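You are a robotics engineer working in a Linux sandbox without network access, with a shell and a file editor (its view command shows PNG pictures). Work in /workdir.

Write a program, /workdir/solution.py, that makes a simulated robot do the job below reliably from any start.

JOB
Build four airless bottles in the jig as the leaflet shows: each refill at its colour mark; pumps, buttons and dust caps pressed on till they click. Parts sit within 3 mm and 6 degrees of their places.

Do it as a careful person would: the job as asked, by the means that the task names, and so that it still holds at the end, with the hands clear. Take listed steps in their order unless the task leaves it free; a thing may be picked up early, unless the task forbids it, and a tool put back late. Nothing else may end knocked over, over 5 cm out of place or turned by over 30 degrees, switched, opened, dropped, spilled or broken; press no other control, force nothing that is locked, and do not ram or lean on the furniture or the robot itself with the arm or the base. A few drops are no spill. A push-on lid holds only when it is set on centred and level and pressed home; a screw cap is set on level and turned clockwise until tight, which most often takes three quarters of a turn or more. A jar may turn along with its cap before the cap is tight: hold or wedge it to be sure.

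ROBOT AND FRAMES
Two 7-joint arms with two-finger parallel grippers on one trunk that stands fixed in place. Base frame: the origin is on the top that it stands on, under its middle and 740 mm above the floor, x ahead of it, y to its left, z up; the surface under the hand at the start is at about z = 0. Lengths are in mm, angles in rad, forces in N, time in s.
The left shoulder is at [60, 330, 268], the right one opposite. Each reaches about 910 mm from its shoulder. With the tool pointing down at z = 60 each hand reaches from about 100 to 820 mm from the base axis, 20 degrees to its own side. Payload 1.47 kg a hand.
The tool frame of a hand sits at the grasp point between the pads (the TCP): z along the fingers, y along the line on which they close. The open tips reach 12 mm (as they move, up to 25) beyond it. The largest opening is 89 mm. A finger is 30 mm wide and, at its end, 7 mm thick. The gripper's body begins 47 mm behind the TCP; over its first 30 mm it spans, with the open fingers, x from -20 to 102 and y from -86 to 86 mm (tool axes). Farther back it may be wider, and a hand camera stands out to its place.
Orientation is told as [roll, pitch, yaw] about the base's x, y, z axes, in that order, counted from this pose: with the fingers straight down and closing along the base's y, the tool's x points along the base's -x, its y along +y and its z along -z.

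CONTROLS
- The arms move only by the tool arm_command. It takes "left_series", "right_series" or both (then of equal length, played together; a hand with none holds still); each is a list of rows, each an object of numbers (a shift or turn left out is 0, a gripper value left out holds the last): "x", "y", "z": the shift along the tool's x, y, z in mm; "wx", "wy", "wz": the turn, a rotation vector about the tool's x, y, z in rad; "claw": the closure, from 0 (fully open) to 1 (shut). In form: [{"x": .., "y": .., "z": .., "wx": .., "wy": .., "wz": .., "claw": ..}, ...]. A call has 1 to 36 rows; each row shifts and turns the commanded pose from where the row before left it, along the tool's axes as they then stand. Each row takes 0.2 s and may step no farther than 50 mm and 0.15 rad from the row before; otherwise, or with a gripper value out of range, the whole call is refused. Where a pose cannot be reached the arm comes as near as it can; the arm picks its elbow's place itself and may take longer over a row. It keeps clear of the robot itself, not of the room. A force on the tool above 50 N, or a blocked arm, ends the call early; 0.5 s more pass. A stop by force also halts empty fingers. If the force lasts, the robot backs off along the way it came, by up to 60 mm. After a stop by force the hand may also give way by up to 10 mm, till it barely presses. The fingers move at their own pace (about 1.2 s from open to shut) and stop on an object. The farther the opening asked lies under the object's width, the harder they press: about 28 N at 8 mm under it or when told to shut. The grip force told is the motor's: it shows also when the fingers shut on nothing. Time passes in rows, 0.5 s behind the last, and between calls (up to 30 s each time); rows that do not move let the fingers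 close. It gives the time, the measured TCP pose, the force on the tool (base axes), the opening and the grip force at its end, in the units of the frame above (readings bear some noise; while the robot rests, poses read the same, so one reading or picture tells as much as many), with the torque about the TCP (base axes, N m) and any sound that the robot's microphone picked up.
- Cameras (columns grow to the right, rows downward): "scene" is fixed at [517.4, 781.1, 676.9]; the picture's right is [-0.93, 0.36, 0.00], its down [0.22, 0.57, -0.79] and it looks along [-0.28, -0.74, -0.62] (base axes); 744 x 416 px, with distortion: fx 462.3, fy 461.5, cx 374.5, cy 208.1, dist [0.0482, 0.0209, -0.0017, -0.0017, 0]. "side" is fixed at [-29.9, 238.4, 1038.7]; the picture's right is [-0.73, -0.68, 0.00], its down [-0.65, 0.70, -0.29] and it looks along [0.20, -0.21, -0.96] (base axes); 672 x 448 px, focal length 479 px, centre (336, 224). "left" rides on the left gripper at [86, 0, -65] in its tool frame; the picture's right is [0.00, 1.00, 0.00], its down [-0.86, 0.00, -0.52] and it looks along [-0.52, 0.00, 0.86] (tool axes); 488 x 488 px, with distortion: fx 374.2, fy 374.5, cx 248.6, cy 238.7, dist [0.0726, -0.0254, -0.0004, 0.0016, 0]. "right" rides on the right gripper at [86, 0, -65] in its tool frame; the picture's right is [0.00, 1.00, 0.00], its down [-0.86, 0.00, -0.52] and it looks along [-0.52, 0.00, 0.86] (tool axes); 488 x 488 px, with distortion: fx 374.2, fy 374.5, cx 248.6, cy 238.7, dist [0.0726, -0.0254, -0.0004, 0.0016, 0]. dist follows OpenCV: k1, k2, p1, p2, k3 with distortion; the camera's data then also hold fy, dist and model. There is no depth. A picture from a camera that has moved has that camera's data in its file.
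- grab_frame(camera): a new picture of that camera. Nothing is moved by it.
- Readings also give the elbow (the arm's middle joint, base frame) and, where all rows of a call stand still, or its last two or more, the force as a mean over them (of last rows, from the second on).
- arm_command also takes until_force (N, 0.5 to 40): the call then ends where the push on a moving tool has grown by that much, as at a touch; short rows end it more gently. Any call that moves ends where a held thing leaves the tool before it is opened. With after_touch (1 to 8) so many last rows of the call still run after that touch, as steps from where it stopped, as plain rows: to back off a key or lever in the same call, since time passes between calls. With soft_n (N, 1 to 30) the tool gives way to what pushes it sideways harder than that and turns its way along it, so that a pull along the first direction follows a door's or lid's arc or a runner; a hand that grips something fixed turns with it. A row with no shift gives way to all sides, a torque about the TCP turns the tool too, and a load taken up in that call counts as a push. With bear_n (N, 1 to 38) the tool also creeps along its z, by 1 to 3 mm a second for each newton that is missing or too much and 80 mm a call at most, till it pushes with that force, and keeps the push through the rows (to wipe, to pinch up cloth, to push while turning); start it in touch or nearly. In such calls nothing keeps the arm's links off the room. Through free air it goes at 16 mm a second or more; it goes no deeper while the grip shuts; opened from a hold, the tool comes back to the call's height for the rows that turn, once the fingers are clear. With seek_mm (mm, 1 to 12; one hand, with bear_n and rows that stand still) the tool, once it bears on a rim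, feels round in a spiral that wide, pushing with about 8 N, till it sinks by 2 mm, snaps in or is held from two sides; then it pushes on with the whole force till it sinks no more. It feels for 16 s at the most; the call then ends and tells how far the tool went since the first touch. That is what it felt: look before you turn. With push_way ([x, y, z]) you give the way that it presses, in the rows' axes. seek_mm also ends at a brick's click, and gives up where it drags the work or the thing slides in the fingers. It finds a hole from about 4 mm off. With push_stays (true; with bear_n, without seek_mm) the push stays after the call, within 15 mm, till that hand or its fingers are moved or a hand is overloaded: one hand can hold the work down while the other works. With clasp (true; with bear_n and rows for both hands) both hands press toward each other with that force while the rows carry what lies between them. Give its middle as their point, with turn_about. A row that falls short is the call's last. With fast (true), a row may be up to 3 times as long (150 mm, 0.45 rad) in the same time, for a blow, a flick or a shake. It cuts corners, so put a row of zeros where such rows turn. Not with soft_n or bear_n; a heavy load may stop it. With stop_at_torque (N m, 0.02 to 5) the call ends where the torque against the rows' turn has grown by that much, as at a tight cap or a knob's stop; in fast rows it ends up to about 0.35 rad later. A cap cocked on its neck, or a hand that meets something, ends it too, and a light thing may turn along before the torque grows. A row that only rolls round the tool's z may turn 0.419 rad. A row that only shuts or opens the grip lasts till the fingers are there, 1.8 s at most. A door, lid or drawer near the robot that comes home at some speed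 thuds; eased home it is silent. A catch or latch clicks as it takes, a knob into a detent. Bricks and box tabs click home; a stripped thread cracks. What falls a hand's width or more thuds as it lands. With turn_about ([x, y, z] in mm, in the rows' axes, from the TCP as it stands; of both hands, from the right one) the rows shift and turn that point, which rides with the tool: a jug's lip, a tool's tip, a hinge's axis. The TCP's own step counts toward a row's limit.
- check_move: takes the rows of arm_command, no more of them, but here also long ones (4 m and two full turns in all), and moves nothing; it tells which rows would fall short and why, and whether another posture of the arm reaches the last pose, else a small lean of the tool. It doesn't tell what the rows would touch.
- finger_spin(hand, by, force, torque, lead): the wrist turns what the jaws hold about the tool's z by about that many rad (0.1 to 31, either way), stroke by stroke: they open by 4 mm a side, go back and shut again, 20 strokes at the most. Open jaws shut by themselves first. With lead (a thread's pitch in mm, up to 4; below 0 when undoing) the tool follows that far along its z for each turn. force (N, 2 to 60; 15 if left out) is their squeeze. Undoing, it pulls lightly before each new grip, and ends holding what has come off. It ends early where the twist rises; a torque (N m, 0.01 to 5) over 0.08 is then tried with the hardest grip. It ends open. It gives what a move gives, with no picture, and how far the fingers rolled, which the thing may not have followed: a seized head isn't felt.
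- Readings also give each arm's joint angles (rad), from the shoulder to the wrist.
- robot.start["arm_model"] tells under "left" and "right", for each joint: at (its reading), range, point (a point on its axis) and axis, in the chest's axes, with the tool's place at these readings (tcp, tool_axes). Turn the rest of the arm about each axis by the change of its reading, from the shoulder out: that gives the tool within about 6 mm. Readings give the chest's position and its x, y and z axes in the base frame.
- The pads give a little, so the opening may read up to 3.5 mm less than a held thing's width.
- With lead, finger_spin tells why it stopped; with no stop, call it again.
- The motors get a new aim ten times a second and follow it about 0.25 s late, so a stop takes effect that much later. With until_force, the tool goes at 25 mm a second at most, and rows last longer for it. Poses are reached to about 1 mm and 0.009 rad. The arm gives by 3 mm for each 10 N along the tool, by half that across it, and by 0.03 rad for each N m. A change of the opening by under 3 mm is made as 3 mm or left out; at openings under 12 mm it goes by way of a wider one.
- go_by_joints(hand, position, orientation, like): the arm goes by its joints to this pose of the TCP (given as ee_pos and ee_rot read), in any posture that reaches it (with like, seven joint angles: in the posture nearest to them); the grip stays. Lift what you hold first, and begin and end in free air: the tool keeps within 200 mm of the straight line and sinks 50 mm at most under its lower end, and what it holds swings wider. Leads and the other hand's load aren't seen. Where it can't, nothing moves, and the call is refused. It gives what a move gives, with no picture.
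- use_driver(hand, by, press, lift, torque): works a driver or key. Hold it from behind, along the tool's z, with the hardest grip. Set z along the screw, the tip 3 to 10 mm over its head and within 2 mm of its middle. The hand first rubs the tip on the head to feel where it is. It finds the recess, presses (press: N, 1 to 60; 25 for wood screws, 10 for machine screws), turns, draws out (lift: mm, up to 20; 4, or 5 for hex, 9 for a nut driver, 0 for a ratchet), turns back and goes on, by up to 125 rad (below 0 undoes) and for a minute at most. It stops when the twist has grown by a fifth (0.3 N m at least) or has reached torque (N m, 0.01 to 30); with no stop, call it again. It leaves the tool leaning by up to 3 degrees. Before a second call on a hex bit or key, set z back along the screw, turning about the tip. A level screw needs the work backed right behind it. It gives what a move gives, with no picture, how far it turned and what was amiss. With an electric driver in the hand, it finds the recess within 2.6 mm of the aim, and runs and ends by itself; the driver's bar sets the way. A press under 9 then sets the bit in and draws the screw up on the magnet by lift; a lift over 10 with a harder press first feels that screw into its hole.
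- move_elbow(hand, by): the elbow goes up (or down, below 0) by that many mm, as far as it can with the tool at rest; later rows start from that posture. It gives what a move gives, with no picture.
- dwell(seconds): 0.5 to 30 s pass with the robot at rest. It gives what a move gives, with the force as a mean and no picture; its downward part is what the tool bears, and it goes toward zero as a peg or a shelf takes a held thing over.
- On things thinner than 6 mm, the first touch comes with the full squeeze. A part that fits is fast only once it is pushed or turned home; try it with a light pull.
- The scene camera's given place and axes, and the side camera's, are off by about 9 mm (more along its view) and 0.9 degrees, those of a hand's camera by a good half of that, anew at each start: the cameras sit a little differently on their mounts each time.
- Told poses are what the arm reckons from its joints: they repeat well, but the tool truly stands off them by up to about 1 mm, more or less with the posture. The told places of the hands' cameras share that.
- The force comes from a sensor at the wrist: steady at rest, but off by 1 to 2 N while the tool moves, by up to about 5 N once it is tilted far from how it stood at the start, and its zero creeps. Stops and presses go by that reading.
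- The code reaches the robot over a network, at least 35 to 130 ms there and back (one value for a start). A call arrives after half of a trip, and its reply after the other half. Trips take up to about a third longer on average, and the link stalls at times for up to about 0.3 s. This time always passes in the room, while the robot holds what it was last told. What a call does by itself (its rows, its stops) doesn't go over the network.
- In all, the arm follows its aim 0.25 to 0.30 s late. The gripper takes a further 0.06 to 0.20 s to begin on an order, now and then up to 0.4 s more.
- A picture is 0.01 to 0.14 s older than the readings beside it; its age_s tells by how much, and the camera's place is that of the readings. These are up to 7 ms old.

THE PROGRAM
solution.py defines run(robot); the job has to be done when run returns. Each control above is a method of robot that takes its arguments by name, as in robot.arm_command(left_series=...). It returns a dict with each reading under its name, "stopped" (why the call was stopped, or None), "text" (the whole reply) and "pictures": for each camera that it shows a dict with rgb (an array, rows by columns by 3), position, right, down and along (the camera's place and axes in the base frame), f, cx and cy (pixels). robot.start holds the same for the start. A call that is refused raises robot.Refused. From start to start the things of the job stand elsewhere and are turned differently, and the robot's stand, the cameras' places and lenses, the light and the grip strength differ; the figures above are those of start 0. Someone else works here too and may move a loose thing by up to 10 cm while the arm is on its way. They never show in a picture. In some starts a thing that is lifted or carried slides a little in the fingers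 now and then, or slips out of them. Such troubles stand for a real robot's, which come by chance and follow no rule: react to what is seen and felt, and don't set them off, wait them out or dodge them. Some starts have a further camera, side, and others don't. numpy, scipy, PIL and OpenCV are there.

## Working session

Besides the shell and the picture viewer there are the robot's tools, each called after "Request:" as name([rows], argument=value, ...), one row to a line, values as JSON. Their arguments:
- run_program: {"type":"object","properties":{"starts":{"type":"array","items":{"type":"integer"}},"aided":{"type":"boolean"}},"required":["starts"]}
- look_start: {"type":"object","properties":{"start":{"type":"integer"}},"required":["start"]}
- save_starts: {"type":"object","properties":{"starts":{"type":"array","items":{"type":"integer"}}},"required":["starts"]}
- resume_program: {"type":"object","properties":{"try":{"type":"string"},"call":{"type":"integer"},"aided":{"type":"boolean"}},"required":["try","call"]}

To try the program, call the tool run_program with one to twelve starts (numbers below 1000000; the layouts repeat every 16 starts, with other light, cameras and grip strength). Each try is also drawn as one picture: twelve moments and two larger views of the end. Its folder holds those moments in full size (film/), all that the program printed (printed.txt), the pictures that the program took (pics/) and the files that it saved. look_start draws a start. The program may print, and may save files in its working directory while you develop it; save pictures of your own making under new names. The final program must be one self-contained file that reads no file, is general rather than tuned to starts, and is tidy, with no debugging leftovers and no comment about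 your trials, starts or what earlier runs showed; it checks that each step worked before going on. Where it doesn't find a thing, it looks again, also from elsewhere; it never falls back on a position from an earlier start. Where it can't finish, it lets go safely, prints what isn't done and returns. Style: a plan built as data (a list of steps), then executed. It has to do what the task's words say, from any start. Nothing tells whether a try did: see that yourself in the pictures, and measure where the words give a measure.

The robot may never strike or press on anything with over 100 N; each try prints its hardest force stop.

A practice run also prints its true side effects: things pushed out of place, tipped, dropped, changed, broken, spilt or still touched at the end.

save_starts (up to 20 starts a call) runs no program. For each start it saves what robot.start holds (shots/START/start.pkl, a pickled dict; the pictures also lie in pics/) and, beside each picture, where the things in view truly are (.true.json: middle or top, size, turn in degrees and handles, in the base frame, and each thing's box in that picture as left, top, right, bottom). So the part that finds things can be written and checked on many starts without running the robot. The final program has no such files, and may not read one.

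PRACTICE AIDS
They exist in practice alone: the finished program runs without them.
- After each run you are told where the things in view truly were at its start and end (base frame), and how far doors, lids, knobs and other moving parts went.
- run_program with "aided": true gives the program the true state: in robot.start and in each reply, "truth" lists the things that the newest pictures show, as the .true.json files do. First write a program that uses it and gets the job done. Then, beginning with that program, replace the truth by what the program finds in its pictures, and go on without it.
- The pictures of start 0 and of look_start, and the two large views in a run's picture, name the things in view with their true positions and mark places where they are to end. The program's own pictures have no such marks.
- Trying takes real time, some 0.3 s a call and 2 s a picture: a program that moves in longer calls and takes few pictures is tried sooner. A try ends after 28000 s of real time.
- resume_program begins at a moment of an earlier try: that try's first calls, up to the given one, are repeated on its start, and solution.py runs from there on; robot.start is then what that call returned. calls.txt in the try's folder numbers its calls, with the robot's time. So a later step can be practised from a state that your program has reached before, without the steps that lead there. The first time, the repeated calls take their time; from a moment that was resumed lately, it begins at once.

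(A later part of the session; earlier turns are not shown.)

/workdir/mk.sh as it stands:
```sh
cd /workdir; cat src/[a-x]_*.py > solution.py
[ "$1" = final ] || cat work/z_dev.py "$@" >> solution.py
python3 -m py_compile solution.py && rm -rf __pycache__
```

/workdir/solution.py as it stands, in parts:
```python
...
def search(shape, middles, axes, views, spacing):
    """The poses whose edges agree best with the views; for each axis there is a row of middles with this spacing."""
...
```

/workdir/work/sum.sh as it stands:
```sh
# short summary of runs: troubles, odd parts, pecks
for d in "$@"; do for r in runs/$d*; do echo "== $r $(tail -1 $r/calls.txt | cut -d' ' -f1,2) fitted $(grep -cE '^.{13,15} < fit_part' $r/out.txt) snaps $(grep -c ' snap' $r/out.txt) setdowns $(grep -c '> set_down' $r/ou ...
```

```bash
cd /workdir; bash mk.sh; cp -r src snap/src_c7b; bash work/sum.sh 033; grep -E "< (choose_move|review|search_leaflet|with_noz)" runs/033_start4/out.txt | sed 's/  */ /g' | cut -c1-170 | head -14; cat src/e_view.py; sed -n 1,95p src/f_room.py
```

```text
== runs/033_start4 1256 1859.0 fitted 6 snaps 5 setdowns 2 refused 0
[ 74 1263.5] < press_home False 0.2s
[ 102 1302.3] < find_by_outline None 36.9s
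[ 187 1436.8] < find_by_outline button[516.7 121.2 20.1][-0.35 0.8 -0.49](0.65) 10.1s
[ 198 1476.4] < find_by_outline button[516.8 120.9 21.4][-0.27 0.8 -0.54](0.66) 0.9s
[ 412 1787.2] < feel_way_in [-0.66 0.61 0. ] 0.0s
[ 60 1235.4] < review None [] 0.1s
[ 187 1436.8] < review None [] 3.3s
[ 187 1436.8] < review None [dust cap[ 32. -500.5 21.6][-0. -0.9 0.43](0.51) dust cap[ 61.8 -500.5 21.6][ 0.01 -0.9 0.43](0.47)] 3.2s
[ 198 1476.4] < search_leaflet None 11.1s
[ 198 1476.4] < choose_move [Move(left button[516.8 120.9 21.4][-0.27 0.8 -0.54](0.66) -> button[425.6 44.5 21.5][0.5 0.87 0. ](0.00) pitch 155 open 28.5 toolz [ 0.02 0.6
[ 225 1525.9] < review None [button[426.7 43.7 22. ][ 0.49 0.87 -0. ](0.77)] 0.4s
[ 225 1525.9] < choose_move [Move(left button[426.7 43.7 22. ][ 0.49 0.87 -0. ](0.77) -> button[393.6 -99.5 18.3](0.00) pitch 40 open 41.0 toolz [-0.37 -0.67 -0.64]) Fals
[ 257 1579.6] < review None [button[393.1 -99.3 18.3](0.87)] 0.5s
[ 257 1579.6] < choose_move [Move(right button[393.1 -99.3 18.3](0.87) -> button[290. 212.9 127.3](0.00) pitch 0 open 41.0 toolz [ 0. 0. -1.]) True] 0.7s
[ 285 1621.7] < with_nozzle_to_mark [Move(right button[393.1 -99.3 18.3](0.87) -> button[290. 212.9 127.3](0.00) pitch 0 open 41.0 toolz [ 0. 0. -1.]) True] 1.7s
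[ 320 1664.1] < choose_move [Move(right dust cap[ 364.6 -227.5 26.4](0.86) -> dust cap[290.2 26.9 124.4](0.00) pitch 0 open 51.2 toolz [ 0. 0. -1.]) True] 0.7s
[ 354 1707.4] < choose_move [Move(right dust cap[ 492.6 -199.4 26.4](0.83) -> dust cap[290.2 88.9 124.4](0.00) pitch 0 open 51.2 toolz [ 0. 0. -1.]) True] 0.6s
[ 385 1747.4] < choose_move [Move(right dust cap[ 422.7 -273.6 26.4](0.82) -> dust cap[290.1 150.9 124.4](0.00) pitch 0 open 51.2 toolz [ 0. 0. -1.]) True] 0.7s
[ 425 1799.4] < choose_move [Move(left dust cap[ 217.6 -298.8 26.4](0.86) -> dust cap[290. 212.9 124.4](0.00) pitch 0 open 51.2 toolz [ 0. 0. -1.]) True] 2.1s


# -------------------------------------------------------------------------------------- pictures

# The least tint of each colour, as the logarithms of green over red and of green over blue.
COLOURS = {"blue": (0.22, -0.23), "yellow": (-0.11, 0.7), "green": (0.27, 0.21), "pink": (-0.34, -0.11)}


def is_coloured(tones, colour):
    least = np.array(COLOURS[colour])
    along = tones[..., 1:] @ unit(least)
    return (along > np.linalg.norm(least)) & (along > 0.9 * np.linalg.norm(tones[..., 1:], axis=-1))


def opponents(image):
    """Brightness, green against red and green against blue, a little smoothed."""
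    return np.dstack([cv2.GaussianBlur(image @ np.full(3, 1 / 3, np.float32), (0, 0), 0.7), cv2.GaussianBlur(image[..., [1, 1]] - image[..., [0, 2]], (0, 0), 1.1)])


def layer(compute):
    """An image derived from a view's picture, kept for the latest few views only."""
    return property(lru_cache(maxsize=8)(compute))


class View:
    """A picture with its camera. For a hand's camera, the pose follows that arm's calibration."""

    def __init__(self, picture, arm=None):
        self.arm, self.rgb = arm, np.ascontiguousarray(picture["rgb"], np.uint8)
        axes = np.column_stack([picture["right"], picture["down"], picture["along"]])
        self.told = pose(Rotation.from_matrix(axes).as_matrix(), picture["position"])
        self.focal = np.array([picture["f"], picture.get("fy", picture["f"])])
        self.middle = np.array([picture["cx"], picture["cy"]])
        self.dist = np.array(picture.get("dist", np.zeros(5)), float)
        self.size = np.array(self.rgb.shape[1::-1])
        self.clear, self.frame = np.ones(self.rgb.shape[:2], np.uint8), self.told
        if arm is not None:
            self.joints, self.opening, self.robot_balls = arm.reading("joint angles"), arm.opening, arm.balls_in_sight()
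            self.follow_calibration()

    def tool_with(self, slack):
        return self.told @ inverse(CAMERA_MOUNT) @ tool_error(self.arm.hand, self.joints, slack)

    def follow_calibration(self):
        self.tool = self.tool_with(self.arm.slack)
        self.frame = self.tool @ self.arm.mount
        self.hide_robot(1.5)

    @property
    def eye(self):
        return self.frame[:3, 3]

    def project(self, points, frame=None):
        local = place(inverse(self.frame if frame is None else frame), points)
        x, y = np.moveaxis(local[..., :2] / np.maximum(local[..., 2:], 1), -1, 0)
        k1, k2, p1, p2, k3 = self.dist
        r2 = np.minimum(x * x + y * y, 1.5)
        gain = 1 + r2 * (k1 + r2 * (k2 + r2 * k3))
        bent = np.stack([x * gain + 2 * p1 * x * y + p2 * (r2 + 2 * x * x), y * gain + p1 * (r2 + 2 * y * y) + 2 * p2 * x * y], -1)
        return np.clip(bent * self.focal + self.middle, -5000, 5000)

    def rays(self, pixels):
        matrix = np.array([[self.focal[0], 0, self.middle[0]], [0, self.focal[1], self.middle[1]], [0, 0, 1]])
        flat = cv2.undistortPoints(np.array(pixels, float).reshape(-1, 1, 2), matrix, self.dist).reshape(-1, 2)
        return np.column_stack([flat, np.ones(len(flat))]) @ self.frame[:3, :3].T

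    def on_level(self, pixels, height):
        rays = self.rays(pixels)
        return self.eye + rays * ((height - self.eye[2]) / np.minimum(rays[:, 2], -1e-3))[:, None]

    def sample(self, image, pixels):
        """The image's values at these pixels; 0 outside it."""
        flat = np.asarray(pixels, np.float32).reshape(-1, 2)
        padded = np.zeros((math.ceil(max(len(flat), 1) / 1000), 1000, 2), np.float32)
        padded.reshape(-1, 2)[:len(flat)] = flat
        values = cv2.remap(image, padded, None, cv2.INTER_LINEAR)
        return values.reshape(-1, *image.shape[2:])[:len(flat)].reshape(np.shape(pixels)[:-1] + image.shape[2:])

    def shows(self, pixels):
        return (self.sample(self.clear, pixels) > 0) & (pixels > 3).all(-1) & (pixels < self.size - 4).all(-1)

    def paint(self, image, points, value):
        """Fill the outline of a convex body."""
        points = np.asarray(points, float)
        points = points[place(inverse(self.frame), points)[:, 2] > 5]
        if len(points) > 2:
            cv2.fillConvexPoly(image, cv2.convexHull(np.round(8 * self.project(points)).astype(np.int32)), value, shift=3)

    def paint_box(self, image, frame, low, high, margin=0.0):
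        self.paint(image, place(frame, list(itertools.product(*zip(np.subtract(low, margin), np.add(high, margin))))), 0)

    def hide_robot(self, margin):
        self.clear[:] = 1
        tip, half = tip_reach(self.opening), self.opening / 2
        for side, (width, thick, low, high) in itertools.product((-1, 1), ((15.5, 7, 39, 0), (15.5, 14, 39, 11), (9, 22, 60, 33))):
            inner, outer = sorted((side * half, side * (half + thick)))
            self.paint_box(self.clear, self.tool, (-width, inner, tip - low), (width, outer, tip - high), margin)
        for *centre, radius in self.robot_balls:
            if unit(centre - self.eye) @ self.frame[:3, 2] > 0.3:
                self.paint(self.clear, circle(np.array(centre), unit(centre - self.eye), 1.08 * radius + 2, 16)[0], 0)

    @layer
    def shades(self):
        return opponents(self.rgb.astype(np.float32)) * np.float32([1, 3, 3])

    @layer
    def tones(self):
        return opponents(np.log(self.rgb.astype(np.float32) + 8))

    @layer
    def level(self):
        return cv2.GaussianBlur(self.shades[..., 0], (0, 0), 5) + 8

    @layer
    def edge_field(self):
        """Edge strength with the doubled angle of its normal, as two layers."""
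        dx, dy = (cv2.Sobel(self.shades, cv2.CV_32F, *order) / (8 * self.level[..., None]) for order in ((1, 0), (0, 1)))
        power = (dx * dx + dy * dy).sum(-1)
        tensor = np.dstack([(dx * dx - dy * dy).sum(-1), 2 * (dx * dy).sum(-1)])
        strongest = cv2.dilate(power, np.ones((5, 5)))
        return tensor / (strongest + 0.03 ** 2)[..., None]

    def edges(self, pixels, normals, reach):
        """For each pixel, how far along its normal the likeliest edge lies, and how strong that is (0 to 1)."""
        steps = np.arange(-math.ceil(reach) - 1.5, math.ceil(reach) + 1.6, 0.5)
        sideways = normals[:, ::-1] * [1, -1]
        lines = pixels[:, None] + steps[:, None] * normals[:, None]
        profile = np.mean([self.sample(self.shades, lines + s * sideways[:, None]) for s in (-1.5, 0, 1.5)], 0)
        slope = np.linalg.norm(profile[:, 2:] - profile[:, :-2], axis=-1) / np.maximum(self.sample(self.level, pixels), 8)[:, None]
        before, peak, after = slope[:, :-2], slope[:, 1:-1], slope[:, 2:]
        offsets = steps[2:-2] + 0.25 * (after - before) / np.maximum(2 * peak - before - after, 1e-6)
        is_edge = (peak >= before) & (peak > after) & self.shows(lines)[:, 2:-2]
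        strength = is_edge * peak ** 2 / (peak ** 2 + 0.035 ** 2)
        best = np.argmax(strength * peak ** 0.25 * np.exp(-0.5 * (steps[2:-2] / (0.6 * reach)) ** 2), 1)
        rows = np.arange(len(pixels))
        return np.where(is_edge, offsets, 0)[rows, best], strength[rows, best]


def normals_of(view, points, tangents, frame=None):
    pixels = view.project(points, frame)
    way = unit(view.project(points + 0.1 * tangents, frame) - pixels)
    return pixels, way[..., ::-1] * [1, -1]


def fit_edges(views, outline, guess, spread, reaches, camera=None, start=None):
    """Fit a model's edges to the pictures and return its parameters.

    outline(view, parameters) gives points on the edges, their tangents and their weights, always as many;
    spread tells how far each parameter may lie from the guess; reaches are the search widths, round by
    round, in mm; camera(view, parameters), if given, is the camera's pose; start, if given, is a better first guess.
    """
    guess, spread = np.array(guess, float), np.array(spread, float)
    values, free = np.array(guess if start is None else start), np.flatnonzero(spread)
    for reach in reaches:
        matrix, vector = np.diag(spread[free] ** -2.0), (guess - values)[free] / spread[free] ** 2
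        for view in views:
            frame = camera(view, values) if camera else view.frame
            points, tangents, weights = outline(view, values)
            pixels, normals = normals_of(view, points, tangents, frame)
            use = (weights > 0) & view.shows(pixels)
            if use.sum() < 6:
                continue
            width = max(1.5, reach * view.focal[0] / np.linalg.norm(points[use].mean(0) - frame[:3, 3]))
            offsets, strength = view.edges(pixels[use], normals[use], width)
            slopes = np.zeros((use.sum(), len(free)))
            for column, i in enumerate(free):
                nudged = values + 1e-3 * np.eye(len(values))[i]
                shifted = view.project(outline(view, nudged)[0][use], camera(view, nudged) if camera else frame)
                slopes[:, column] = ((shifted - pixels[use]) * normals[use]).sum(1) / 1e-3
            trust = weights[use] * strength / (1 + (offsets / (0.45 * width)) ** 2) ** 2
            matrix, vector = matrix + slopes.T @ (trust[:, None] * slopes), vector + slopes.T @ (trust * offsets)
        values[free] += np.linalg.solve(matrix, vector)
    return values


def edge_match(views, outline, values):
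    """The share of a model's edges that the pictures bear out."""
    found = total = 0.0
    for view in views:
        points, tangents, weights = outline(view, values)
        pixels, normals = normals_of(view, points, tangents)
        use = (weights > 0) & view.shows(pixels)
        if use.any():
            width = max(1.5, 0.8 * view.focal[0] / np.linalg.norm(points[use].mean(0) - view.eye))
            offsets, strength = view.edges(pixels[use], normals[use], width)
            found += (weights[use] * strength * np.exp(-(offsets / width) ** 2)).sum()
            total += weights[use].sum()
    return found / (total + 3)


def segment(a, b, spacing):
    count = max(2, round(np.linalg.norm(np.subtract(b, a)) / spacing))
    return np.linspace(a, b, count + 2)[1:-1], np.tile(unit(np.subtract(b, a)), (count, 1))


def rectangle(low, high, height, spacing):
    corners = [(low[0], low[1], height), (high[0], low[1], height), (high[0], high[1], height), (low[0], high[1], height)]
    return [segment(a, b, spacing) for a, b in zip(corners, corners[1:] + corners[:1])]


def circle(centre, axis, radius, count):
    u, v = across(axis)
    angles = np.linspace(0, 2 * np.pi, count, endpoint=False)[:, None]
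    return centre + radius * (np.cos(angles) * u + np.sin(angles) * v), np.cos(angles) * v - np.sin(angles) * u


def joined(pieces):
    return [np.concatenate(column) for column in zip(*pieces)]


# ------------------------------------------------------------------------- the mat, jig and leaflet

PITCH, MARK_X, MARK_SIZE, HOLE_MOUTH = 62.0, -33.0, np.array([11.2, 33.85]), 18.2
JIG_ON_MAT = np.array([100.0, 440.0])
SLOTS = PITCH * (np.arange(4) - 1.5)
JIG_EDGES = joined(rectangle(JIG_LOW, JIG_HIGH, 0, 8) + [
    side for y in SLOTS for side in rectangle([MARK_X, y] - MARK_SIZE / 2, [MARK_X, y] + MARK_SIZE / 2, 0, 3.5)])


def level_frame(x, y, z, yaw):
    return pose(turn(yaw * UP), (x, y, z))


def find_marks(view):
    """The middles of the jig's colour marks in this view, by colour."""
    marks = {}
    for colour in COLOURS:
        for contour in cv2.findContours(view.clear * is_coloured(view.tones, colour), cv2.RETR_EXTERNAL, cv2.CHAIN_APPROX_NONE)[0]:
            pixels = contour[:, 0].astype(float)
            if len(pixels) > 30 and view.shows(pixels + [0, 3]).all() and view.shows(pixels).all():
                flat = view.on_level(pixels, JIG_TOP)[:, :2].astype(np.float32)
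                middle, size, _ = cv2.minAreaRect(flat)
                pixel = (view.eye[2] - JIG_TOP) / view.focal[0]
                if (abs(np.sort(size) + pixel - MARK_SIZE) < 1.5 * pixel + np.array([1.6, 3])).all() and cv2.contourArea(flat) > 0.78 * size[0] * size[1]:
                    marks.setdefault(colour, []).append(np.array([*middle, JIG_TOP]))
    return marks


def find_jig(views):
    """The jig's frame and its marks' colours in the order of the holes, or None."""
    seen = [find_marks(view) for view in views]
    middles = {}
    for colour in COLOURS:
        spots = np.array([spot for marks in seen for spot in marks.get(colour, [])])
        if not len(spots):
            return None
        close = np.linalg.norm(spots[:, None] - spots, axis=-1) < 18
        middles[colour] = spots[close[close.sum(1).argmax()]].mean(0)
    order = sorted(middles, key=lambda colour: middles[colour][1])
    row = np.array([middles[colour] for colour in order])
    if abs(np.linalg.norm(np.diff(row, axis=0), axis=1) - PITCH).max() > 14:
        return None
    yaw = math.atan2(row[0, 0] - row[3, 0], row[3, 1] - row[0, 1])
    return level_frame(*(row.mean(0) - turn(yaw * UP) @ (MARK_X * EX)), yaw), order


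def calibrate(views, jig, order):
    """Set the cameras' mounts and the joints' slack from views of the jig; returns the jig's frame."""
    def errors(hand, values):
        own = values[3 + 12 * HANDS.index(hand):][:12]
        return CAMERA_MOUNT @ pose(turn(own[3:6] / 100), own[:3]), np.append(own[6:] / 100, 0)

    def camera(view, values):
        mount, slack = errors(view.arm.hand, values)
        return view.tool_with(slack) @ mount

    def jig_frame(values):
        return jig @ level_frame(*values[:2], 0, values[2] / 100)

    def outline(view, values):
        frame = jig_frame(values)
        return place(frame, JIG_EDGES[0]), JIG_EDGES[1] @ frame[:3, :3].T, np.full(len(JIG_EDGES[0]), 0.25)

    def misses(values):
        return np.concatenate([(view.project(place(jig_frame(values), marks), camera(view, values)) - pixels).ravel()
                               for view, marks, pixels in pairs] + [values / spread])

    spread, pairs = np.array([20, 20, 5] + 2 * ([5] * 3 + [1] * 3 + [0.25] * 6), float), []
    for view in views:
        seen = [(mark, spot) for colour, spots in find_marks(view).items() for spot in spots
                if np.linalg.norm(spot - place(jig, mark := (MARK_X, SLOTS[order.index(colour)], 0))) < 20]
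        if seen:
            pairs.append((view, [mark for mark, _ in seen], view.project([spot for _, spot in seen])))
    values = optimize.least_squares(misses, np.zeros(len(spread)), loss="soft_l1").x
    values = fit_edges([view for view, _, _ in pairs], outline, np.zeros(len(spread)), spread, (2, 1.2, 0.9, 0.9, 0.9), camera, values)
    for view in views:
        view.arm.mount, view.arm.slack = errors(view.arm.hand, values)
        view.follow_calibration()
    return jig_frame(values)


def measure_mat(views, world):
    def outline(view, values):
        pieces = []
        for points, tangents in rectangle((0, 0), (1, 1), 0, 0.03):
            points = np.column_stack([values + points[:, :2] * MAT_SIZE, np.full(len(points), MAT_TOP)])
            pieces.append((points, tangents, 1.0 * (((view.eye - points) * np.cross(tangents, UP)).sum(1) < -5)))
        return joined(pieces)

    world.mat_low = fit_edges(views, outline, world.jig[:2, 3] - JIG_ON_MAT, (10, 10), (12, 7, 4, 2, 1.5))
    world.mat_high = world.mat_low + MAT_SIZE
```

```bash
cd /workdir && ls && cat mk.sh && wc -l src/*
```

```text
mk.sh
pics
runs
shots
snap
solution.py
src
start0
work
cd /workdir; cat src/[a-x]_*.py > solution.py
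[ "$1" = final ] || cat work/z_dev.py "$@" >> solution.py
python3 -m py_compile solution.py && rm -rf __pycache__
    91 src/a_head.py
   144 src/b_kin.py
   188 src/c_world.py
   277 src/d_arm.py
   208 src/e_view.py
   106 src/f_room.py
   375 src/g_find.py
   128 src/h_look.py
   190 src/i_grip.py
   234 src/j_skill.py
   122 src/k_plan.py
  2063 total
```

```bash
cd /workdir && bash mk.sh final && cat > work/lint.py <<'EOF'
import ast, re, sys, collections
src = open('solution.py').read()
tree = ast.parse(src)
names = collections.Counter()
for n in ast.walk(tree):
    if isinstance(n, ast.Name) and isinstance(n.ctx, ast.Load): names[n.id] += 1
    if isinstance(n, ast.Attribute) and isinstance(n.ctx, ast.Load): names[n.attr] += 1
    if isinstance(n, ast.keyword) and n.arg: names['kw:'+n.arg] += 1
defs = []
for n in ast.walk(tree):
    if isinstance(n, (ast.FunctionDef, ast.ClassDef)): defs.append((n.name, n.lineno))
for n in tree.body:
    if isinstance(n, ast.Assign):
        for t in n.targets:
            for m in ast.walk(t):
                if isinstance(m, ast.Name): defs.append((m.id, n.lineno))
    if isinstance(n, ast.Import):
        for a in n.names: defs.append(((a.asname or a.name).split('.')[0], n.lineno))
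    if isinstance(n, ast.ImportFrom):
        for a in n.names: defs.append((a.asname or a.name, n.lineno))
print('unused top/def:', [(d, l) for d, l in defs if not names[d] and not d.startswith('__')])
# unused locals / args
for f in ast.walk(tree):
    if isinstance(f, ast.FunctionDef):
        loads = {m.id for m in ast.walk(f) if isinstance(m, ast.Name) and isinstance(m.ctx, ast.Load)}
        stores = {m.id for m in ast.walk(f) if isinstance(m, ast.Name) and isinstance(m.ctx, ast.Store)}
        args = {a.arg for a in f.args.args + f.args.kwonlyargs}
        u = [s for s in (stores | args) - loads if s not in ('_', 'self')]
        if u: print('unused in', f.name, f.lineno, u)
attrs = {m.attr for m in ast.walk(tree) if isinstance(m, ast.Attribute) and isinstance(m.ctx, ast.Store)}
print('attrs never read:', [a for a in attrs if not names[a]])
import builtins
top = {d for d, _ in defs} | set(dir(builtins))
for f in tree.body:
    if isinstance(f, (ast.FunctionDef, ast.ClassDef)):
        st = {m.id for m in ast.walk(f) if isinstance(m, ast.Name) and isinstance(m.ctx, ast.Store)} | {m.arg for m in ast.walk(f) if isinstance(m, ast.arg)} | {m.name for m in ast.walk(f) if isinstance(m, ast.ExceptHandler) and m.name}
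        und = {m.id for m in ast.walk(f) if isinstance(m, ast.Name) and isinstance(m.ctx, ast.Load)} - st - top
        if und: print('UNDEFINED in', f.name, und)
L = src.split('\n')
print('lines', len(L), 'max len', max(map(len, L)), 'over 120:', sum(len(l) > 120 for l in L), 'over 130:', sum(len(l) > 130 for l in L))
for i, l in enumerate(L, 1):
    if re.search(r'\b(start \d|trial|earlier run|debug|TODO|truth|pickle|open\(|imwrite|layout|np\.save|np\.load)\b', l, re.I): print(i, l)
print([ (i, l.strip()) for i, l in enumerate(L, 1) if 'print(' in l])
EOF
python3 work/lint.py; sed -n 1,95p solution.py
```

```text
unused top/def: [('run', 2057)]
unused in standing_axes 1125 ['spot', 'world']
unused in leaning_axes 1143 ['spot', 'world']
unused in outline 970 ['view']
unused in outline 1008 ['view']
attrs never read: []
lines 2064 max len 165 over 120: 128 over 130: 66
[(2053, 'print(f"{step.title}: {mishap}")'), (2062, 'print("Not done: " + "; ".join(step.title for step in plan[done:len(plan) - clear]))')]
"""Build four airless bottles in the jig, in the leaflet's order.

The hand cameras are calibrated on the jig and find the loose parts from above. The plan is a list
of steps, one for each part; a step finds the part again, stands it up if need be, carries it to its
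bottle, seats it and checks the result. Lengths are in mm, angles in rad, forces in N, and poses
are 4 x 4 matrices in the base frame.
"""
import itertools
import math
from collections.abc import Callable
from contextlib import suppress
from dataclasses import dataclass, field
from functools import lru_cache

import cv2
import numpy as np
from scipy import ndimage, optimize
from scipy.spatial.transform import Rotation

HANDS = ("left", "right")
EX, EY, UP = np.eye(3)


class Trouble(Exception):
    """Something did not work out; the step may be tried again."""


class NoWay(Trouble):
    """The arm could not get where it was to go; it has touched nothing."""


# ------------------------------------------------------------------------------------ geometry

def unit(v):
    v = np.asarray(v, float)
    return v / np.maximum(np.linalg.norm(v, axis=-1, keepdims=True), 1e-12)


def turn(rotvec):
    return Rotation.from_rotvec(rotvec).as_matrix()


def rotvec(matrix):
    return Rotation.from_matrix(matrix).as_rotvec()


def pose(axes=np.eye(3), origin=(0, 0, 0)):
    out = np.eye(4)
    out[:3, :3], out[:3, 3] = axes, origin
    return out


def moved(frame, shift):
    return pose(frame[:3, :3], frame[:3, 3] + shift)


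def place(frame, points):
    return np.asarray(points, float) @ frame[:3, :3].T + frame[:3, 3]


def inverse(frame):
    return pose(frame[:3, :3].T, -frame[:3, :3].T @ frame[:3, 3])


def between(a, b, share):
    """The pose that lies this share of the way from a to b."""
    return pose(a[:3, :3] @ turn(share * rotvec(a[:3, :3].T @ b[:3, :3])), a[:3, 3] + share * (b[:3, 3] - a[:3, 3]))


def angle(a, b):
    return math.acos(np.clip(unit(a) @ unit(b), -1, 1))


def swing(a, b):
    """The smallest rotation that takes direction a to direction b."""
    axis = np.cross(a, b)
    return turn(angle(a, b) * unit(axis if np.linalg.norm(axis) > 1e-9 else across(a)[0]))


def across(axis):
    """Two unit vectors at right angles to the axis and to each other."""
    u = unit(np.cross(axis, EX if abs(axis[0]) < 0.8 else EY))
    return u, np.cross(axis, u)


FINGERS_DOWN = np.diag([-1.0, 1.0, -1.0])


def tool_axes(yaw, tilt=0.0):
    """Fingers down, turned by yaw, then tilted about the closing line (above 0 lifts the camera's side)."""
    return turn(yaw * UP) @ turn(tilt * EY) @ FINGERS_DOWN


# ---------------------------------------------------------------------------------- the arms' shape
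# All of it is given for the right arm, stretched upward on its foot. The left arm is its mirror image.
```

```bash
cd /workdir && cat src/k_plan.py
```

```text
# ---------------------------------------------------------------------------------------- the plan

TRIES = 6       # of a step
MOVES = 12      # that are planned for a part in one try


def prepare(rig):
    take_stock(rig, measure_workplace(rig))


def choose_move(rig, seat):
    """The next move toward filling this seat, and whether it ends there."""
    parts = [part for part in rig.world.loose if part.shape is seat.shape and part.colour == seat.colour]
    if not parts:
        raise Trouble(f"no {seat.shape.name} is to be seen")
    parts = [part for part in parts if rig.world.over_jig(part.centre)] or parts
    return next_move(rig, sorted(parts, key=lambda part: (part.score < SURE, not part.upright, np.linalg.norm(part.centre - seat.centre))), seat)


def with_nozzle_to_mark(rig, move, seat, may_shift):
    """In place of a button's last move, one that leaves its nozzle toward the mark, as in the leaflet; else one to a more open spot."""
    button, to_mark = move.part, math.atan2(-rig.world.jig[1, 0], -rig.world.jig[0, 0])
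    nozzle = find_nozzle(rig, button)
    if nozzle is not None and (turned := plan_seating(rig, button, seat, pose(turn((to_mark - nozzle) * UP))[None])):
        return turned, True
    if may_shift and (shift := plan_standing_up(rig, button)):
        return shift, False
    return move, True


def check_seat(arm, seat):
    """Make sure of a part that hasn't clicked: by a look if none is due, and by touch if that leaves a doubt."""
    part = seat.shape not in CLICKS and find_on_seat(seat, [arm.view()], arm.world)
    if not (part and part.foot[2] < seat.foot[2] + 2) and not press_home(arm.rig, seat):
        raise Trouble(f"the {seat.shape.name} is not home")


def fit_part(rig, shape, hole):
    """Fetch a part, standing it up first if need be, and put it on its seat."""
    seat = seat_of(rig.world, shape, hole)
    for count in range(MOVES):
        move, final = choose_move(rig, seat)
        if final and shape is BUTTON:
            move, final = with_nozzle_to_mark(rig, move, seat, count < 4)
        try:
            pick(move)
        except NoWay:
            if move.arm.held is None:
                continue
            raise
        if final:
            if not insert(move, seat):
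                check_seat(move.arm, seat)
            rig.world.fitted.append(seat)
            return
        set_down(move.arm, move.goal, move.above_goal, move.opening)
    raise Trouble(f"the {shape.name} can't be brought into a handy position")


def fit_part_after_mishap(rig, shape, hole):
    """The part may be on its seat by now, or anywhere else: look for it first."""
    world, seat = rig.world, seat_of(rig.world, shape, hole)
    take_stock(rig, [view for arm in rig.arms.values() for view in survey(rig, arm, SURVEYS[0])])
    if (shape in missing_shapes(world) or find_on_seat(seat, look_round(rig, seat.centre), world)) and press_home(rig, seat):
        world.fitted.append(seat)
        return
    if shape in missing_shapes(world):
        search_jig(rig, seat)
    if shape in missing_shapes(world):
        views = [view for arm in rig.arms.values() for view in survey(rig, arm, SURVEYS[1])]
        take_stock(rig, views)
        if shape in missing_shapes(world):
            search_leaflet(rig, shape, views)
    fit_part(rig, shape, hole)


def clear_hands(rig):
    for arm in rig.arms.values():
        come_free(arm)
        if arm.held is not None:
            put_aside(arm)
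    for arm in rig.arms.values():
        arm.park()


@dataclass
class Step:
    title: str
    action: Callable
    retry: Callable         # takes the action's place after a mishap
    arguments: tuple = ()


def build_plan():
    return [Step("find the jig and the parts", prepare, prepare),
            *(Step(f"fit the {shape.name} of bottle {hole + 1}", fit_part, fit_part_after_mishap, (shape, hole))
              for shape in SHAPES for hole in range(len(SLOTS))),
            Step("bring the hands clear", clear_hands, clear_hands)]


def carry_out(rig, step):
    """Try the step till it works, and tell whether it did. A fit that breaks down on a poor view counts as a mishap too."""
    for attempt in range(TRIES):
        try:
            if attempt:
                clear_hands(rig)
            (step.retry if attempt else step.action)(rig, *step.arguments)
            return True
        except (Trouble, ValueError, IndexError, cv2.error) as mishap:
            print(f"{step.title}: {mishap}")
    return False


def run(robot):
    rig, plan = Rig(robot, World()), build_plan()
    for done, step in enumerate(plan):
        if not carry_out(rig, step):
            clear = carry_out(rig, plan[-1])
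            print("Not done: " + "; ".join(step.title for step in plan[done:len(plan) - clear]))
            return
```

```bash
cd /workdir && cp solution.py work/before_wrap.py && awk 'length > 130 {print FILENAME":"FNR":"$0}' src/*.py | sed 's#^src/##'
```

```text
b_kin.py:7:JOINT_POINTS = np.array([[0, 0, 268], [0, 0, 268], [0, 0, 561], [52.5, 0, 561], [-25, 0, 903.5], [-25, 0, 903.5], [-101, 0, 1000.5]])
b_kin.py:49:    side += [(0, half + 11, tip - 44, 12), (0, (half + 11 + knuckle_y) / 2, (tip - 44 + knuckle_z) / 2, 12), (0, knuckle_y, knuckle_z, 13)]
b_kin.py:110:    arm = np.stack([line_now, aside_now, np.cross(line_now, aside_now)], 2) @ np.stack([line, unit(aside), np.cross(line, unit(aside))], 1)
c_world.py:166:                corner_gap(np.hypot(x, y) - 50, z - 130), np.hypot(x + 20 + 0.2 * z, y) - 45, box_gap(points, np.eye(4), (0, -28, 80), (78, 28, 125)),
d_arm.py:99:        return np.vstack([np.column_stack([own[0], own_radii])[links < 6], np.column_stack([theirs[0], their_radii]), TRUNK_BALLS])
d_arm.py:102:        """For each posture, the room left over to the things, to the robot itself, to the space over it and to a floor at that height."""
d_arm.py:109:        theirs, their_radii, _ = self.other.balls(self.other.posture if self.other.rest is None else self.other.rest, self.other.load())
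d_arm.py:110:        for a, a_radii, b, b_radii in ((centres[:, outer], radii[outer], centres[:, inner], radii[inner]), (centres[:, moving], radii[moving], theirs, their_radii)):
d_arm.py:148:            return all((self.clearance(way[i::4], load, floor=CRUISE - 18) > needed[i::4]).all() for i in (2, 0, 1, 3) if i < len(way))
d_arm.py:163:                aim = middle + self.random.uniform() * (HOME - middle) * (JOINT_COST > 0.2) + min(0.15 + i / 80, 1) * self.random.normal(size=7)
d_arm.py:221:        targets = [target for target in targets if self.world.room_for(target, load) > 12 and (place(target, load[:, :3])[:, 2] - load[:, 3]).min() > CRUISE]
e_view.py:17:    return np.dstack([cv2.GaussianBlur(image @ np.full(3, 1 / 3, np.float32), (0, 0), 0.7), cv2.GaussianBlur(image[..., [1, 1]] - image[..., [0, 2]], (0, 0), 1.1)])
e_view.py:59:        bent = np.stack([x * gain + 2 * p1 * x * y + p2 * (r2 + 2 * x * x), y * gain + p1 * (r2 + 2 * y * y) + 2 * p2 * x * y], -1)
e_view.py:95:        for side, (width, thick, low, high) in itertools.product((-1, 1), ((15.5, 7, 39, 0), (15.5, 14, 39, 11), (9, 22, 60, 33))):
e_view.py:129:        slope = np.linalg.norm(profile[:, 2:] - profile[:, :-2], axis=-1) / np.maximum(self.sample(self.level, pixels), 8)[:, None]
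f_room.py:20:        for contour in cv2.findContours(view.clear * is_coloured(view.tones, colour), cv2.RETR_EXTERNAL, cv2.CHAIN_APPROX_NONE)[0]:
f_room.py:26:                if (abs(np.sort(size) + pixel - MARK_SIZE) < 1.5 * pixel + np.array([1.6, 3])).all() and cv2.contourArea(flat) > 0.78 * size[0] * size[1]:
f_room.py:77:    values = fit_edges([view for view, _, _ in pairs], outline, np.zeros(len(spread)), spread, (2, 1.2, 0.9, 0.9, 0.9), camera, values)
f_room.py:105:    values = max((fit_edges(views, outline, guess, (8, 15, 2), (8, 5, 3, 2)) for guess in guesses), key=lambda v: edge_match(views, outline, v))
g_find.py:14:        rows += [(radius, low + (k + 0.5) * (high - low) / count, side, weight) for k in range(count) for side in (-np.inf, np.inf)]
g_find.py:53:    return np.array([world.inside_mat(top) > 3, (np.maximum(world.inside_mat(top), world.inside_mat(foot)) < -4) & (world.wall_gap(foot) > 12)])
g_find.py:86:        rims = np.concatenate([circle(part.at(h), part.axis, r + 3, 16)[0] for r, low, high in part.shape.bands for h in (low - 2, high + 2)])
g_find.py:101:        marked, known = sum((sighting.at(sighting.unexplained, points) for sighting in sightings), np.zeros((2, *cells.shape[:2])))
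g_find.py:116:    """Directions in which such a part could lie, or lean on the mat's edge; for a plain cylinder, one of each two opposite ones."""
g_find.py:124:            sloped = [unit(way - UP * (way @ outward) * MAT_TOP / (0.7 * shape.height)) for way in level if abs(way @ outward) > 0.4]
g_find.py:152:        field = view.sample(cv2.GaussianBlur(view.edge_field, (0, 0), blur) * (blur / 0.9) ** 0.5, pixels[:, None] + shifts[:, :, None])
g_find.py:154:        agreement, total = agreement + np.einsum("asmk,amk->as", field, doubled * weights[..., None]), total + weights.sum(1)[:, None]
g_find.py:201:    axes = np.array([turn(yaw * UP) @ part.axis for yaw in ((0,) if abs(part.axis[2]) > 0.995 else (0, -0.045, 0.045, -0.09, 0.09))])
g_find.py:204:    spread = (5, 5, 0, 0, 0, 0) if abs(part.axis[2]) > 0.995 else (5, 5, 0.1, 0, 0, 15) if abs(part.axis[2]) < 0.04 else (5, 5, 0.7, 6, 6, 10)
g_find.py:213:    points = np.array([part.at(h) + radius * turn(a * part.axis) @ toward for h in np.linspace(low, high, 6) for a in (-0.5, 0, 0.5)])
g_find.py:243:        part.score *= np.interp(shares[colour], (0.2, 0.6), (0.3, 1)) * np.interp(white_of_neck(part, sightings), (0.15, 0.55), (0.7, 1))
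g_find.py:251:    """For each end of a clear part, how far the view suggests that it is open: through an open end one looks through one wall less."""
g_find.py:252:    inner = np.concatenate([circle(part.at(h), part.axis, r, r + 2)[0] for h in np.linspace(0, part.shape.height, 9) for r in (3, 7, 10)])
g_find.py:254:    off = np.array([np.linalg.norm(view.eye - end + way * ((end - view.eye) @ part.axis / (way @ part.axis + 1e-9))[:, None], axis=1)
g_find.py:283:    """A plain cylinder with its lower end told from its upper one. In doubt it stands upright, or has toppled away from the mat."""
g_find.py:288:    outward = (world.inside_mat(part.centre - part.axis) - world.inside_mat(part.centre + part.axis)) / 2 * (world.inside_mat(part.centre) < 0)
g_find.py:303:    noted = [part for part in world.loose if part not in others and np.linalg.norm(lump - part.centre * [1, 1, 0], axis=1).min() < 6]
g_find.py:311:        guesses = [guess for shape in shapes for guess in search_at_rest(shape, spots, np.array(axes_of(shape, middle, world)), views, world, spacing)]
g_find.py:313:        found += [appraise(refit_at_rest(part, views, others), sightings) for score, part in guesses[:5] if score > 0.6 * guesses[0][0] > 0]
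g_find.py:356:    fits = [refit(seat.carried(pose(origin=rise * UP)), views, (1.5, 1.5, 1.5, 2 + rise, 2 + rise, 0), (2.5, 1.5, 1, 1), world.fitted) for rise in (0, 3, 6, 9, 13)]
h_look.py:6:JIG_VIEWS = ((0, 0.1, 270), (1.0, 0.5, 200), (2.1, -0.1, 230), (3.1, 0.3, 320), (-2.1, 0.1, 190), (-1.0, -0.1, 300), (-1.6, 0.5, 260))
h_look.py:7:SURVEYS = (((0, 160, 320), (40, 200, 360, 520, 680, 840)),      # where to look, from the mat's corner: as a rule, and farther afield
h_look.py:105:    views += [view for y in (-70, 70) for view in look(arms_near(rig, place(world.jig, (0, y, 0)))[0], place(world.jig, (0, y, 0)), 280)]
i_grip.py:13:    """How a part gets to a goal: the tool's place in the part's frame, the way up from there, and the postures above both ends."""
i_grip.py:49:    for pitch, overlap, height in itertools.product(np.arange(-2.7, 2.8, 0.2), (9, 6, 3.5), np.linspace(2, top - 2, 2 + int(top // 10))):
i_grip.py:67:    rims = np.vstack([circle(part.at(height), part.axis, radius, 12)[0] for radius, low, high in part.shape.bands for height in (low, (low + high) / 2, high)])
i_grip.py:74:    """The best few of these tool poses that the arm can come to in a straight line, each as (index, cost, shift, posture at its start)."""
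i_grip.py:87:    """The best move to one of the goals with the first of these grips that allows one, or None. The grips that fail are struck off."""
i_grip.py:98:    """The best move with this grip, from any side of the part, that leaves it at a goal with one of these twists about its axis; or None."""
i_grip.py:113:                moves.append((pick_cost + drop_cost + change_of_arms, Move(arm, part, goals[j // len(twists)], opening, at_pick, lift, above_pick, above_goal)))
i_grip.py:139:    return [part_at(part.shape, middle + (resting_height(part.shape, middle, axis[None, None], world).item() + drop) * UP, axis) for middle, axis in middles]
i_grip.py:155:            or plan_move(rig, part, resting_places(rig.world, part, safe_tilt, 2), grips(part.shape, safe_tilt + np.array([0.8, 0.95, 0.6]), True)))
i_grip.py:163:        choices = grips(part.shape, (1.57, 1.25, 1.9, 2.2, 2.45, 0.9, 1.75, 2.05, -1.25, -1.9, -2.3, -0.9), True) + lengthwise_grips(part.shape)
i_grip.py:186:    crowding = [other for other in rig.world.loose if other not in parts and min(np.linalg.norm(other.centre - part.centre) for part in parts) < 85]
j_skill.py:8:ENTRY = {SHELL: 22, REFILL: 70, PUMP: 10, BUTTON: 7, CAP: 28}       # how far above its seat a part first meets what it goes into or over
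j_skill.py:10:NEARLY_HOME = {SHELL: 5.0, REFILL: 5.0, PUMP: 6.0, BUTTON: 3.5, CAP: 4.3}       # a part that stops nearer to its aim has not caught on an edge
j_skill.py:11:SIDE_STEPS = [radius * turn(a * UP) @ EX for radius, count in ((0, 1), (0.9, 6), (1.8, 10), (2.8, 12), (0, 1)) for a in np.arange(count) * 2.4]
j_skill.py:88:        return joined([own_edges(view, values), (points + values[6:], tangents, weights * ~held(values).carried(view.tool).hides(points, view.eye))])
j_skill.py:94:    still, *slid = (fit_edges([view], outline, np.r_[slide * down, np.zeros(6)], (*play, 0.3, 3, 0.3, 1.3, 1.3, 0.3), (2.5, 1.5, 1, 0.7, 0.5))
j_skill.py:107:        return joined([visible_edges(part, view, outline_plan(part.shape, 2.5), [p for p in world.fitted if p is not part]) for part in below[-2:]])
j_skill.py:108:    points, tangents = joined([circle(seat.at(-seat.shape.seat), UP, HOLE_MOUTH, 40), (place(world.jig, JIG_EDGES[0]), JIG_EDGES[1] @ world.jig[:3, :3].T)])
j_skill.py:191:        if seen.shape is part.shape and seen.shape.plain and abs(seen.axis[2]) < 0.3 and seen.axis @ part.axis < -0.8 and seen.gap(part.centre) < 10:
j_skill.py:208:    """Feel for the part on this seat with the fingertips and press on it; tells whether it has clicked, or sits just as low as it should."""
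j_skill.py:226:        seated = part.upright and any(np.linalg.norm(part.foot - seat_of(arm.world, part.shape, hole).foot) < 4 for hole in range(len(SLOTS)))
k_plan.py:19:    return next_move(rig, sorted(parts, key=lambda part: (part.score < SURE, not part.upright, np.linalg.norm(part.centre - seat.centre))), seat)
k_plan.py:23:    """In place of a button's last move, one that leaves its nozzle toward the mark, as in the leaflet; else one to a more open spot."""
```

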